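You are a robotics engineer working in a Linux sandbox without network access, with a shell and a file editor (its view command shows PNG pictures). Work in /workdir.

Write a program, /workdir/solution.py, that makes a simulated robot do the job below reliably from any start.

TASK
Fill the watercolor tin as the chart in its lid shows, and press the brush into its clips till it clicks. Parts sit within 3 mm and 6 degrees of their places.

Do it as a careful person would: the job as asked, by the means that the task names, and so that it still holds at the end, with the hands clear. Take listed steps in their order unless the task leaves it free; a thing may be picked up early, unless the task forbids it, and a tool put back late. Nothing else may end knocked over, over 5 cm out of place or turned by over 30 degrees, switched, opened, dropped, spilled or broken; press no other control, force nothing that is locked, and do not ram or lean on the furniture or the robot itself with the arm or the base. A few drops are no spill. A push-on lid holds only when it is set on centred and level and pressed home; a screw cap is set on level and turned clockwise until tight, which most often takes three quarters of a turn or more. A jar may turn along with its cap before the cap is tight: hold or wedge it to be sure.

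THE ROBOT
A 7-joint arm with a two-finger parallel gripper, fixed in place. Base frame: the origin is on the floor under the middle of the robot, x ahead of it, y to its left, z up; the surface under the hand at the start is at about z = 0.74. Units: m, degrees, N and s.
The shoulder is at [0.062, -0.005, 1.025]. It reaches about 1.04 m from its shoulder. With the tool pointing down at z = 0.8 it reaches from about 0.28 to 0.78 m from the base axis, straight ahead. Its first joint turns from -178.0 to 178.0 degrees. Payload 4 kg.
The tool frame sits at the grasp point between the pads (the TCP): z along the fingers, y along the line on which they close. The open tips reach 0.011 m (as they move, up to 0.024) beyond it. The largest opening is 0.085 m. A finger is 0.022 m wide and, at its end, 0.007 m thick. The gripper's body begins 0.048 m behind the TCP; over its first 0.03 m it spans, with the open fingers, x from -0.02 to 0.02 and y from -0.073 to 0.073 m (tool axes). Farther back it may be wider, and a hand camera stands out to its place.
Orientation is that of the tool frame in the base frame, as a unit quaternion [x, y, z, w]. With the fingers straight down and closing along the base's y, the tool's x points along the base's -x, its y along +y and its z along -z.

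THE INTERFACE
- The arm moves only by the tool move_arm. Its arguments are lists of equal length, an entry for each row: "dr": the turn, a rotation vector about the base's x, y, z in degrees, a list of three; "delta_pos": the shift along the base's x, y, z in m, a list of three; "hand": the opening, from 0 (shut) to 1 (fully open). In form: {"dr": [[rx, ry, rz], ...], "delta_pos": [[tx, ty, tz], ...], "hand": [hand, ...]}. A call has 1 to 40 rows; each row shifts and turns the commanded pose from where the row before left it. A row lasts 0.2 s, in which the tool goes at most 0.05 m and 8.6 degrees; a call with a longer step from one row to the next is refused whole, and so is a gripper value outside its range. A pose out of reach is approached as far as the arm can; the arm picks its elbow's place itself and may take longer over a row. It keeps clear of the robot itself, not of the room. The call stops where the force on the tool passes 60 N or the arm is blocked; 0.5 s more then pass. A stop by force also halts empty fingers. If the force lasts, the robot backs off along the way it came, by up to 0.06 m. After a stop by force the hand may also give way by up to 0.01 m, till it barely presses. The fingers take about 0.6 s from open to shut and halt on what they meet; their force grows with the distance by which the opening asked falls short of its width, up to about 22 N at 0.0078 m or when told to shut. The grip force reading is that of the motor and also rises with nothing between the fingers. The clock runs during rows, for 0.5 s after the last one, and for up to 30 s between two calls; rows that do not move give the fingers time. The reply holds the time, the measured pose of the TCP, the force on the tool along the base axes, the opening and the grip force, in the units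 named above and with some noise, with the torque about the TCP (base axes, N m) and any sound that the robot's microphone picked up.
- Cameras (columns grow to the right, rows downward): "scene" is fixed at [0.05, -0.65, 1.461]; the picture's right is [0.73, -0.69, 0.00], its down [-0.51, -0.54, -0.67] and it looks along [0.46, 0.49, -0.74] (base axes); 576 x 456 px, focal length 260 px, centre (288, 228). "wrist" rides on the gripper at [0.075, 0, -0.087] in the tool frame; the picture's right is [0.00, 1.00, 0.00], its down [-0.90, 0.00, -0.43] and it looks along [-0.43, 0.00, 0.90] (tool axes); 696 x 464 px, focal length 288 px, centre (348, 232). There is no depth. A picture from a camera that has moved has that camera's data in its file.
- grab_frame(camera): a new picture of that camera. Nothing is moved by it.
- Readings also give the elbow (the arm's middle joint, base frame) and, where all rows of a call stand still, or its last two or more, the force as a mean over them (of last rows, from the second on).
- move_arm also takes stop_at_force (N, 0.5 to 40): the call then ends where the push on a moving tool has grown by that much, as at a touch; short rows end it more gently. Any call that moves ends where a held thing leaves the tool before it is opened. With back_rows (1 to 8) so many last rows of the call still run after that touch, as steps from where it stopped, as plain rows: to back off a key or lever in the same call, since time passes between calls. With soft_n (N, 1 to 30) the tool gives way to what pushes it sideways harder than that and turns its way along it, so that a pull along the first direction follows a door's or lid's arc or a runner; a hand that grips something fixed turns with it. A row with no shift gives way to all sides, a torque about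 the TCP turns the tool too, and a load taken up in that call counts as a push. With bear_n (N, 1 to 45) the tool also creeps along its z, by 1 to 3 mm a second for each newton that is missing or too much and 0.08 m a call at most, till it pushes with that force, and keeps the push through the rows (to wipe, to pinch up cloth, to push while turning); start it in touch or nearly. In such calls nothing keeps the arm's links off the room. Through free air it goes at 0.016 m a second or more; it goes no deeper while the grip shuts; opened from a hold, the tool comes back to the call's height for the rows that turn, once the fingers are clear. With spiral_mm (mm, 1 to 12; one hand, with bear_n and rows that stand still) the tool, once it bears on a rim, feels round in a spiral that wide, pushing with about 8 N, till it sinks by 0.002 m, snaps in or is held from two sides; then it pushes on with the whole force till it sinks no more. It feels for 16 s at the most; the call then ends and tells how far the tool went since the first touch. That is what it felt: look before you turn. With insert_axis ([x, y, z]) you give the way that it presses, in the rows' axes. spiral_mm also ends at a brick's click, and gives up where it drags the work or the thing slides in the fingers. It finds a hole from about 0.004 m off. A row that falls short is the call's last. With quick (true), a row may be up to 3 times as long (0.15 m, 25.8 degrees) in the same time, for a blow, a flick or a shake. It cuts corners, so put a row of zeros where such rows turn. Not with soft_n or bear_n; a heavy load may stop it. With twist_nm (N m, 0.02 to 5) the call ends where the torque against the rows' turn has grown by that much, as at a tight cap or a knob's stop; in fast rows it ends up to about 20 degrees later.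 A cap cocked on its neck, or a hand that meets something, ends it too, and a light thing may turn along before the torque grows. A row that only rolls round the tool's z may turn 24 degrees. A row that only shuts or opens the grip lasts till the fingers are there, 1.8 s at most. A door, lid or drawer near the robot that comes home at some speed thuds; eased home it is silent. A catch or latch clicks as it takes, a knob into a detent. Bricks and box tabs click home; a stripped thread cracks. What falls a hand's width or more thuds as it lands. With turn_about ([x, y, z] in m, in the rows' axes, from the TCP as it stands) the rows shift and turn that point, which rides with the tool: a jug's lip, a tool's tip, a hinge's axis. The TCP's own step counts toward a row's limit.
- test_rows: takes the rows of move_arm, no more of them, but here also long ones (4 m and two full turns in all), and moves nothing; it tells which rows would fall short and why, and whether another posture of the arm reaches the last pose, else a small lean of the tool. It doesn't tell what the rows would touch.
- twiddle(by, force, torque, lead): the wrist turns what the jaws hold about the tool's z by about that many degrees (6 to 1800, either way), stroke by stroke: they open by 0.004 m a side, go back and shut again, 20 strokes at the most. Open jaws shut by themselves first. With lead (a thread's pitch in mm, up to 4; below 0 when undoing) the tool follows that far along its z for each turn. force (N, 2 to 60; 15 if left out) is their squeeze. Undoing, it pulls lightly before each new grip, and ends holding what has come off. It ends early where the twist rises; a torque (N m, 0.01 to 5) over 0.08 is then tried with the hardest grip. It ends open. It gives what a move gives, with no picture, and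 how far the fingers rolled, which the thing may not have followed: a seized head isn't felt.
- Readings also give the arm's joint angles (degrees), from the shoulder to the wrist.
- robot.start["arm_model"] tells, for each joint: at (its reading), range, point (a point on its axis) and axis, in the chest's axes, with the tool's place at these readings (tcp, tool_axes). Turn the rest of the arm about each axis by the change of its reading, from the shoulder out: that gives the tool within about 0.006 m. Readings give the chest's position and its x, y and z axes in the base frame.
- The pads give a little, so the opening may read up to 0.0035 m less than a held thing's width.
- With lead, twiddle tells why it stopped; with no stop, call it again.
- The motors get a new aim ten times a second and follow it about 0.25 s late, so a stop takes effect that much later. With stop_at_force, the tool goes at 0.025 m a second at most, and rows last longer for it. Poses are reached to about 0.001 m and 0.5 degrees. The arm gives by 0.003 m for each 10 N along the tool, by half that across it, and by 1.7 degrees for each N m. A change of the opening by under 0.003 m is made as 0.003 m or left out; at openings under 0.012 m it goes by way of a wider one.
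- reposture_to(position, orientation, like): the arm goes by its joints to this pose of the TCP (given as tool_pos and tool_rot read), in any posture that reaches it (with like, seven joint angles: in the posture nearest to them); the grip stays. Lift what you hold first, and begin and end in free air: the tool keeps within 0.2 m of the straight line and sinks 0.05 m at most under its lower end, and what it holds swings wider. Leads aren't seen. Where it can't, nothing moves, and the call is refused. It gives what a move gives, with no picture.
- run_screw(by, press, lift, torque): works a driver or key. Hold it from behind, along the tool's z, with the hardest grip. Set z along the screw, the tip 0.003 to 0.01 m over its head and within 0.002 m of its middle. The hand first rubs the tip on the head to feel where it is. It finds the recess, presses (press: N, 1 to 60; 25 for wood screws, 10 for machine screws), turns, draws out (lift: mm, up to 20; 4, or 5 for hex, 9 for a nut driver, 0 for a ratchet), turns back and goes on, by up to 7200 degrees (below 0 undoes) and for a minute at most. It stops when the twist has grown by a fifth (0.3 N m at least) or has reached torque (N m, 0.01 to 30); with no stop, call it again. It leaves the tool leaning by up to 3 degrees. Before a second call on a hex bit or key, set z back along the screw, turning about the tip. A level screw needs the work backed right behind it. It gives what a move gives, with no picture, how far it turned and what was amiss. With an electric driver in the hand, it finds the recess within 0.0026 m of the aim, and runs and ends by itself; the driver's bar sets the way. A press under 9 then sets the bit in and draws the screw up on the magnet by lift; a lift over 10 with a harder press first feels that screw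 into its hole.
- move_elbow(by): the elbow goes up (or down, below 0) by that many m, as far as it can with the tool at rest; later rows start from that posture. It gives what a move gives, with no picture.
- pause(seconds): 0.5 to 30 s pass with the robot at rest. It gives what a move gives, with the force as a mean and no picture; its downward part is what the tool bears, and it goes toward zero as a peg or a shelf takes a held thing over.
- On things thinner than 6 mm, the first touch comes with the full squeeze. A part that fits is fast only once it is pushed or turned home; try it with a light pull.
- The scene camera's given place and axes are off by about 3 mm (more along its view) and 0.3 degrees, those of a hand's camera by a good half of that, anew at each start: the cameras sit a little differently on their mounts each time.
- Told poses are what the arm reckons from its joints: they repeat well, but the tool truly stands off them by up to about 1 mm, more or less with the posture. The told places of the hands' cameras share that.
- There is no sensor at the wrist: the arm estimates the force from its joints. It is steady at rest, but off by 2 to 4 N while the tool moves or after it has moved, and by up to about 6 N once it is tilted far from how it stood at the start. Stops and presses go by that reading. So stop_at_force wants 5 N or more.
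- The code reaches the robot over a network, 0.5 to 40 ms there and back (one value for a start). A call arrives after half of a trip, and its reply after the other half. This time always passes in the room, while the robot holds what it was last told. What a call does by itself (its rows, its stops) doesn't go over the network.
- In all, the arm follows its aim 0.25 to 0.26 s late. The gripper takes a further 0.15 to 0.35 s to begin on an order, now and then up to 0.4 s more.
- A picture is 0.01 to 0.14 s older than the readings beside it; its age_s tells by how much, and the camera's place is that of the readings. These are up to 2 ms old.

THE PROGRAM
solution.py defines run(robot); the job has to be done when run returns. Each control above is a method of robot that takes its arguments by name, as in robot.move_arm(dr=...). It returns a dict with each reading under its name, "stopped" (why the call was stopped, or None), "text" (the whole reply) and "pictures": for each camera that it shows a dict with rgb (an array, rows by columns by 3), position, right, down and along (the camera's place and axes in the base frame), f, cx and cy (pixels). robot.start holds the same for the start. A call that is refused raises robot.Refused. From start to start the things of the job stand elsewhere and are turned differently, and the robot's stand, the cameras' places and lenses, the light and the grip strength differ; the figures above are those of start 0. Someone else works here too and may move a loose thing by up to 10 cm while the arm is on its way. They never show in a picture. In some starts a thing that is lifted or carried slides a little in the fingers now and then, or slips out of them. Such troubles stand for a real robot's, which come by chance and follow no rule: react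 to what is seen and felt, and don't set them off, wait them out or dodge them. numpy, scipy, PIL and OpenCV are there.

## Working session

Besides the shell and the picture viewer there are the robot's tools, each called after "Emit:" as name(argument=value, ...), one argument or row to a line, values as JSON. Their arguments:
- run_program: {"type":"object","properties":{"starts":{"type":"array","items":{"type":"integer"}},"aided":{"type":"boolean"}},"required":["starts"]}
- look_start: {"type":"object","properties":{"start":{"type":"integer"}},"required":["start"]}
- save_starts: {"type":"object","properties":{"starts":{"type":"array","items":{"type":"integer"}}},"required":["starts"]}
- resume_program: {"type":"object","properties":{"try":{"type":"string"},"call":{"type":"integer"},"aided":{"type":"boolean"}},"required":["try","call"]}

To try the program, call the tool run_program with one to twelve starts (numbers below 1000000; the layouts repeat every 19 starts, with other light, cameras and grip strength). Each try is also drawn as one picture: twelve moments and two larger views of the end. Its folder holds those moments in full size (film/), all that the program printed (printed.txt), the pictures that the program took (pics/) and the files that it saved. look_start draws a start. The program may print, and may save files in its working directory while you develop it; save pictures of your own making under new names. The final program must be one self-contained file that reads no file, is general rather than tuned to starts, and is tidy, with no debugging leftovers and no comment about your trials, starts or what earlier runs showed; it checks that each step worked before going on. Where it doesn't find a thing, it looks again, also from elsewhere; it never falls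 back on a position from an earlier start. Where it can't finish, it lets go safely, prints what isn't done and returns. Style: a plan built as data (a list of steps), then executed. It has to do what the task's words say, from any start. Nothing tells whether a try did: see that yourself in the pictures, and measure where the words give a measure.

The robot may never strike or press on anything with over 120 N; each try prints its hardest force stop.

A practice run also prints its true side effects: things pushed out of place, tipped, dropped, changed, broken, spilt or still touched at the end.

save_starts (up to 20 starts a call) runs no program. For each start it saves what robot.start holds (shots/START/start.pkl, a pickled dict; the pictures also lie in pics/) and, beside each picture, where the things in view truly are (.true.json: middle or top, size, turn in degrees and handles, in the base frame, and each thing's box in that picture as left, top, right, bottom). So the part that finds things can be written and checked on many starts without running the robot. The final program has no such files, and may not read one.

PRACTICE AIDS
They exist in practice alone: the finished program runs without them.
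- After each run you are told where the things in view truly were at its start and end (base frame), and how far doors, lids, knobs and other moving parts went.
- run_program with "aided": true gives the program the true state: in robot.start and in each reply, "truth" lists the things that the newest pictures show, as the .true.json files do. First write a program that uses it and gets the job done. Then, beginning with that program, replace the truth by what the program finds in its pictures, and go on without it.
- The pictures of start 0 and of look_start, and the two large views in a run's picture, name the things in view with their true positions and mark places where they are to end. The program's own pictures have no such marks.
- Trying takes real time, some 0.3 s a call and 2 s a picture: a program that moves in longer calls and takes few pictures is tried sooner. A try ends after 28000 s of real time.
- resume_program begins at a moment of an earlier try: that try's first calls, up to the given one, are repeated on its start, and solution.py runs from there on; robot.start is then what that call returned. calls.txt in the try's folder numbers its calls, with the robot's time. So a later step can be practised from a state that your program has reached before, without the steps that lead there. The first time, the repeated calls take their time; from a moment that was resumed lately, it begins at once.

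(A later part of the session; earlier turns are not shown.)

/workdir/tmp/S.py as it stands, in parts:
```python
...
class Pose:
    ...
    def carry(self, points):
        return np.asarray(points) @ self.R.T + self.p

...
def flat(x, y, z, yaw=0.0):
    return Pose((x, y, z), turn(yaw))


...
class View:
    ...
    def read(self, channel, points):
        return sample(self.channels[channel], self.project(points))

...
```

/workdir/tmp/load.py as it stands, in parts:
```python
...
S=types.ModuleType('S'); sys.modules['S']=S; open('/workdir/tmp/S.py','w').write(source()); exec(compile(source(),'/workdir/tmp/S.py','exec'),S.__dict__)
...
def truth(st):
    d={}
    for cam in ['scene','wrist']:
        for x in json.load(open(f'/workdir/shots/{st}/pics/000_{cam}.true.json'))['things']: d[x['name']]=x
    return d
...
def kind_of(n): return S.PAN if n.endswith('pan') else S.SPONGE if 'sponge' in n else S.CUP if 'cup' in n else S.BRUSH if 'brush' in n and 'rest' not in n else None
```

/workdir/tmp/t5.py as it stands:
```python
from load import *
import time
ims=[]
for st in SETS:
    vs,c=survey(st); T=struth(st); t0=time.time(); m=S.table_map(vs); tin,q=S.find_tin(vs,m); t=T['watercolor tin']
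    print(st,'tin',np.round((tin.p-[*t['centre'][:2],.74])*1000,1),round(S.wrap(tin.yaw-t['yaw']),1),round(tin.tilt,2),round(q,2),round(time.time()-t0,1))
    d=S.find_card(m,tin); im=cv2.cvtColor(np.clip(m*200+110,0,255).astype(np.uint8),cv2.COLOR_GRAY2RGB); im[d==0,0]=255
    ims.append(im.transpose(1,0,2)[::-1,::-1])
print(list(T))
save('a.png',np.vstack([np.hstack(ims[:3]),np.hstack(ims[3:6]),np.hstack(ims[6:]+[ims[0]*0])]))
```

View /workdir/tmp/a.png

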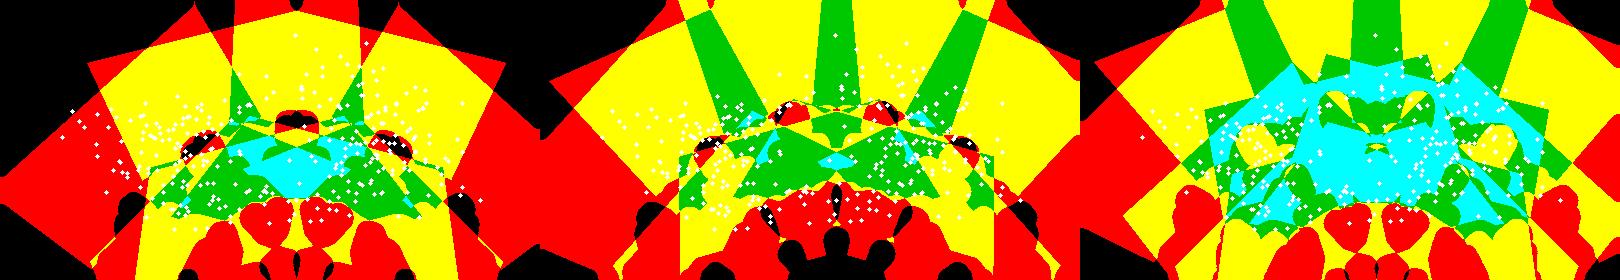

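```bash
cd /workdir/tmp
cat > t11.py <<'EOF'
from load import *
sh=np.array([0.062,-0.005])
for st in range(19):
    T=truth(st); t=T['watercolor tin']; tin=S.flat(*t['centre'][:2],.74,t['yaw'])
    W=tin.carry([(x,y,0) for x in S.COLUMNS_X+[.111] for y in(.041,-.041)]); r=np.linalg.norm(W[:,:2]-sh,axis=1)
    rs=sorted([np.linalg.norm(np.array(x['centre'][:2])-sh) for n,x in T.items() if kind_of(n)])
    b=T.get('watercolor brush')
    print(st,t['yaw'],'wells',np.round([r.min(),r.max()],2),'parts',len(rs),round(rs[0],2),np.round([x for x in rs if x>.71],2),b and (b['centre'][:2],b['yaw']))
EOF
python3 t11.py; cat ../runs/005_start0/log.txt | tail -32 | cut -c1-260; python3 -c "
import pickle;o=pickle.load(open('/workdir/shots/0/start.pkl','rb'));print(o['arm_model']);print(o.keys())"
```

```text
0 -88.0 wells [0.48 0.58] parts 15 0.36 [0.74 0.75 0.8 ] ([0.715, -0.376], -77.0)
1 -90.0 wells [0.48 0.59] parts 15 0.34 [0.71 0.73 0.75 0.78] ([0.715, -0.379], -105.0)
2 -87.0 wells [0.51 0.65] parts 14 0.32 [0.71 0.75 0.8  0.94] ([0.723, -0.125], -89.0)
3 -82.0 wells [0.5 0.6] parts 15 0.38 [0.73 0.73 0.77 0.83] ([0.729, -0.297], -78.0)
4 -88.0 wells [0.53 0.69] parts 15 0.39 [0.76 0.79 0.88 0.91] ([0.763, -0.051], -120.0)
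5 93.0 wells [0.4  0.51] parts 15 0.48 [0.71 0.73 0.73 0.8 ] ([0.71, -0.265], -81.0)
6 -81.0 wells [0.5 0.6] parts 15 0.36 [0.71 0.72 0.72 0.76 0.81 0.82] ([0.754, -0.194], -106.0)
7 -172.0 wells [0.43 0.66] parts 15 0.45 [0.71 0.72 0.76 0.78 0.8  0.87] ([0.755, -0.2], -76.0)
8 -101.0 wells [0.51 0.66] parts 15 0.41 [0.73] ([0.704, -0.245], -75.0)
9 -90.0 wells [0.5  0.65] parts 15 0.32 [0.73 0.74 0.87 0.9 ] ([0.725, -0.124], -87.0)
10 -87.0 wells [0.48 0.59] parts 15 0.41 [0.74 0.81] ([0.71, -0.365], -98.0)
11 -9.0 wells [0.28 0.52] parts 15 0.47 [0.73 0.8  0.83] ([0.688, -0.208], -102.0)
12 150.0 wells [0.28 0.52] parts 15 0.43 [0.71 0.74 0.78 0.83] ([0.699, -0.294], -79.0)
13 -83.0 wells [0.52 0.62] parts 15 0.36 [0.75 0.75 0.77] ([0.607, -0.19], -107.0)
14 -90.0 wells [0.49 0.65] parts 15 0.39 [0.79 0.79 0.86 0.88] ([0.724, -0.15], -96.0)
15 174.0 wells [0.38 0.62] parts 15 0.37 [0.71 0.72 0.73 0.82] ([0.72, -0.265], -89.0)
16 111.0 wells [0.46 0.58] parts 15 0.4 [0.78 0.83] ([0.699, -0.224], -88.0)
17 -90.0 wells [0.49 0.6 ] parts 15 0.32 [0.77 0.77] ([0.67, -0.258], -113.0)
18 -110.0 wells [0.42 0.61] parts 15 0.37 [0.71 0.72 0.73 0.74 0.8 ] ([0.688, -0.215], -62.0)
tool_rot: [0.72, -0.694, 0.001, -0.001]
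force: [-2.4, -0.1, 14.5]
torque: [-0.08, 0.18, 0.04]
finger_gap: 0.0099
grasp_force: 21.7
  z 0.7562021739541398
go [ 0.5834 -0.0035  0.7737] [-87.  -0.   0.] err [0.1 0.  3.1] rot [-0.16 -0.17 -0.16] None [22.1, 51.6, 39.1, 90.8, -39.0, 51.8, -56.7] [-2.7, 0.0, 15.5] 0.0099 97.3
t: 97.3
tool_pos: [0.5835, -0.0035, 0.7768]
tool_rot: [0.72, -0.694, 0.001, -0.001]
force: [-2.7, 0.0, 15.5]
torque: [-0.14, 0.17, 0.02]
finger_gap: 0.0099
grasp_force: 21.4
  z 0.7558021739541398
{'name': 'watercolor brush', 'centre': [0.583, -0.004, 0.757], 'size': [0.18, 0.01, 0.01], 'yaw': -88.0, 'tilt': 6, 'foot_top_z': [0.752, 0.763]}
go [ 0.5834 -0.0035  0.7737] [-87.  -0.   0.] err [0.5 0.3 3.2] rot [-0.16 -0.17 -0.16] None [22.1, 51.5, 39.1, 90.8, -38.9, 51.8, -56.8] [-1.4, -0.6, 0.7] 0.0185 98.7
grip 0.018 0.0185 0.0
go [ 0.5835 -0.0034  0.83  ] [-87.  -0.   0.] err [-0.2  0.3 -4.8] rot [-0.16 -0.17 -0.  ] None [23.4, 47.2, 41.5, 89.2, -35.4, 57.1, -59.3] [-0.6, -0.4, -0.3] 0.0185 99.8
t: 99.8
tool_pos: [0.5833, -0.0031, 0.8252]
tool_rot: [0.721, -0.693, 0.001, -0.001]
force: [-0.6, -0.4, -0.3]
torque: [0.1, -0.03, -0.03]
finger_gap: 0.0185
grasp_force: 0.1
joint angles: [23.4, 47.2, 41.5, 89.2, -35.4, 57.1, -59.3]
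elbow: [0.3491, 0.118, 1.3079]
joints allow a turn about the tool's z of: [130.0, -310.0]
chest position: [-0.0002, 0.0002, 1.0247]
chest axes: [[1.0, 0.0, 0.0], [0.0, 1.0, 0.0], [0.0, 0.0, 1.0]]
{'name': 'watercolor brush', 'centre': [0.583, -0.005, 0.757], 'size': [0.18, 0.01, 0.01], 'yaw': -88.0, 'tilt': 6, 'foot_top_z': [0.752, 0.763]} {'name': 'watercolor tin', 'centre': [0.584, -0.035, 0.75], 'size': [0.286, 0.144, 0.021], 'yaw': -88.0, 'tilt': 0
{'at': [18.2, 17.49, -23.11, 98.61, 7.44, 65.41, 136.54], 'range': [[-175.0, 175.0], [-126.0, 126.0], [-175.0, 175.0], [2.0, 145.0], [-175.0, 175.0], [-117.0, 117.0], [-175.0, 175.0]], 'point': [[0.06, 0.0, -0.1284], [0.0617, -0.0051, 0.0], [0.1237, 0.0086, 0.2007], [0.1797, 0.0332, 0.4021], [0.3132, 0.1684, 0.3161], [0.383, 0.2348, 0.272], [0.3828, 0.2349, 0.1046]], 'axis': [[0.0, 0.0, 1.0], [-0.3123, 0.95, 0.0], [-0.2855, -0.0939, -0.9538], [-0.6429, 0.7568, 0.118], [-0.66, -0.6255, 0.4161], [-0.6879, 0.7259, 0.0002], [0.0001, -0.0002, 1.0]], 'slides': [False, False, False, False, False, False, False], 'tcp': [0.3828, 0.2349, -0.0375], 'tool_axes': [[-1.0, -0.0001, 0.0001], [-0.0001, 1.0, 0.0002], [-0.0001, 0.0002, -1.0]]}
dict_keys(['stopped', 'text', 't', 'tool_pos', 'tool_rot', 'force', 'torque', 'finger_gap', 'grasp_force', 'joint angles', 'elbow', 'chest position', 'chest axes', 'pictures', 'arm_model'])
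```

```bash
cd /workdir; grep -n "br_" -B12 -A6 runs/005_start0/solution.py | tail -60; cd tmp; python3 - <<'EOF'
from load import *
for c in 'abcdefgh':
    o=pickle.load(open(f'/workdir/runs/005_start0/br_{c}.pkl','rb')); r=o['read']; R=S.Rotation.from_quat(r['tool_rot']).as_matrix()
    print(c,[x for x in o['truth'] if 'brush' in x['name']],np.round(S.Rotation.from_matrix(R).as_euler('ZYX',degrees=True),1))
print([ (st,truth(st)['watercolor brush'].get('tilt')) for st in range(19)])
print(open('/workdir/shots/0/pics/000_scene.true.json').read()[:1500])
EOF
```

```text
71-        t=T[name]; p=np.array(t['centre']); y=best(t['yaw']+off,p); h=tip(w)+tz
72-        a.travel([p[0],p[1],0.83],frame(y),hand=(w+0.016)/0.085); a.pic(n+'_a')
73-        a.line([p[0],p[1],0.74+h],stop_at_force=6); a.pic(n+'_b')
74-        grip(ask); grip(ask,2); a.pic(n+'_c')
75-        a.line([p[0],p[1],0.80])
76-        q=tc+TR@[slot[0],slot[1],0]
77-        a.travel([q[0],q[1],0.80],frame(ty)); a.line([q[0],q[1],0.74+h+0.026]); a.rows([(a.cp,a.cR)]*2); log(truth(n+'_d').get(name))
78-        o=a.line([q[0],q[1],0.74+h-0.001],stop_at_force=6,step=0.004); log(o['text']); log('bottom z',a.p[2]-h); log(truth(n+'_e').get(name))
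79-        grip(w+0.008); a.line([q[0],q[1],0.80]); log(truth(n+'_f').get(name))
80-    t=T['watercolor brush']; p=np.array(t['centre']); R=frame(t['yaw'],0,18)
81-    log(R[:,2])
82-    g=p-R[:,2]*(tip(0.01)-0.0035)
83:    a.travel([0.6,-0.3,0.84],R,hand=0.026/0.085); a.line(g-R[:,2]*0.05); a.pic('br_a')
84:    a.line(g,stop_at_force=6); a.pic('br_b'); grip(0); a.pic('br_c'); a.line(g+[-0.01,0,0.04])
85-    q=tc+TR@[-0.0305,0,0]; h=tip(0.01)-0.0035
86:    a.travel([q[0],q[1],0.82],frame(ty)); a.line([q[0],q[1],0.775+h]); log(truth('br_d').get('watercolor brush'))
87:    o=a.line([q[0],q[1],0.754+h],stop_at_force=5,step=0.003); log(o['text']); log(truth('br_e').get('watercolor brush'))
88-    for k in range(9):
89-        o=a.line(a.cp-[0,0,0.001]); log(o['text'].split('joint')[0],o['text'].split('chest axes')[1][60:], 'z',a.p[2]-h)
90-        if 'click' in o['text'] or abs(o['force'][2])>25: break
91:    log(truth('br_f').get('watercolor brush'))
92:    grip(0.018); a.line([q[0],q[1],0.83]); log(truth('br_g').get('watercolor brush'),truth('br_h').get('watercolor tin'))
a [{'name': 'watercolor brush', 'centre': [0.715, -0.376, 0.754], 'size': [0.18, 0.01, 0.01], 'yaw': -77.0, 'tilt': 11, 'foot_top_z': [0.748, 0.76]}] [ -77.     0.1 -161.7]
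b [{'name': 'watercolor brush', 'centre': [0.715, -0.376, 0.754], 'size': [0.18, 0.01, 0.01], 'yaw': -77.0, 'tilt': 11, 'foot_top_z': [0.748, 0.76]}] [ -77.     0.1 -161.7]
c [{'name': 'watercolor brush', 'centre': [0.715, -0.376, 0.754], 'size': [0.18, 0.01, 0.01], 'yaw': -77.0, 'tilt': 12, 'foot_top_z': [0.748, 0.76]}] [ -77.     0.1 -161.7]
d [{'name': 'watercolor brush', 'centre': [0.583, -0.003, 0.776], 'size': [0.18, 0.01, 0.01], 'yaw': -88.0, 'tilt': 6, 'foot_top_z': [0.77, 0.782]}] [-87.9   0.  180. ]
e [{'name': 'watercolor brush', 'centre': [0.583, -0.004, 0.757], 'size': [0.18, 0.01, 0.01], 'yaw': -88.0, 'tilt': 6, 'foot_top_z': [0.752, 0.763]}] [-87.9   0.  180. ]
f [{'name': 'watercolor brush', 'centre': [0.583, -0.004, 0.757], 'size': [0.18, 0.01, 0.01], 'yaw': -88.0, 'tilt': 6, 'foot_top_z': [0.752, 0.763]}] [ -87.9   -0.  -179.8]
g [{'name': 'watercolor brush', 'centre': [0.583, -0.005, 0.757], 'size': [0.18, 0.01, 0.01], 'yaw': -88.0, 'tilt': 6, 'foot_top_z': [0.752, 0.763]}] [ -87.7   -0.  -179.8]
h [{'name': 'watercolor brush', 'centre': [0.583, -0.005, 0.757], 'size': [0.18, 0.01, 0.01], 'yaw': -88.0, 'tilt': 6, 'foot_top_z': [0.752, 0.763]}] [ -87.7   -0.  -179.8]
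[(0, 11), (1, 11), (2, 11), (3, 11), (4, 11), (5, 11), (6, 11), (7, 11), (8, 11), (9, 11), (10, 11), (11, 11), (12, 11), (13, 11), (14, 11), (15, 11), (16, 11), (17, 11), (18, 11)]
{"time_s": 0.0, "things": [{"name": "watercolor tin", "centre": [0.585, -0.035, 0.75], "size": [0.286, 0.144, 0.021], "yaw": -88.0, "tilt": 0, "foot_top_z": [0.74, 0.761], "box": [245, 174, 318, 224]}, {"name": "teal watercolor pan", "centre": [0.414, -0.097, 0.747], "size": [0.026, 0.038, 0.015], "yaw": 72.0, "tilt": 0, "foot_top_z": [0.74, 0.755], "box": [252, 221, 264, 231]}, {"name": "red watercolor pan", "centre": [0.579, 0.171, 0.747], "size": [0.026, 0.038, 0.015], "yaw": 151.0, "tilt": 0, "foot_top_z": [0.74, 0.755], "box": [245, 171, 253, 180]}, {"name": "black watercolor pan", "centre": [0.638, 0.24, 0.747], "size": [0.026, 0.038, 0.015], "yaw": -134.0, "tilt": 0, "foot_top_z": [0.74, 0.755], "box": [246, 161, 254, 167]}, {"name": "yellow watercolor pan", "centre": [0.451, 0.11, 0.747], "size": [0.026, 0.038, 0.015], "yaw": -16.0, "tilt": 0, "foot_top_z": [0.74, 0.755], "box": [229, 190, 238, 200]}, {"name": "pink watercolor pan", "centre": [0.671, 0.422, 0.747], "size": [0.026, 0.038, 0.015], "yaw": -110.0, "tilt": 0, "foot_top_z": [0.74, 0.755], "box": [229, 143, 238, 150]}, {"name": "brown watercolor pan", "centre": [0.718, 0.172, 0.747], "size": [0.026, 0.038, 0.015], "yaw": -120.0, "tilt": 0, "foot_top_z": [0.74, 0.755], "box": [268, 160, 277, 167]}, {"name": "green watercolor pan", "centre": [0.556, -0.454, 0.747], "size": [0.026, 0.038, 0.015], "yaw": 20.0, "tilt": 0, "foot_top_z": [0.74, 0.755], "box": [353, 256, 367, 268]}, {"name": "white watercolor pan", 
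```

Emit:
look_start(
  start=4,
)

```text
t: 0.0
tool_pos: [0.4897, 0.2144, 1.0094]
tool_rot: [0.0, 1.0, 0.0, 0.0]
force: [0.0, 0.0, 0.0]
torque: [0.0, 0.0, 0.0]
finger_gap: 0.0853
grasp_force: 0.1
joint angles: [6.5, 28.6, -32.2, 80.2, 15.3, 75.5, 140.7]
elbow: [0.258, 0.016, 1.3961]
chest position: [-0.0001, -0.0001, 1.0248]
chest axes: [[1.0, -0.0002, 0.0], [0.0002, 1.0, 0.0], [0.0, 0.0, 1.0]]
pictures: runs/008_start4/pics/000_scene.png, runs/008_start4/pics/000_wrist.png
```

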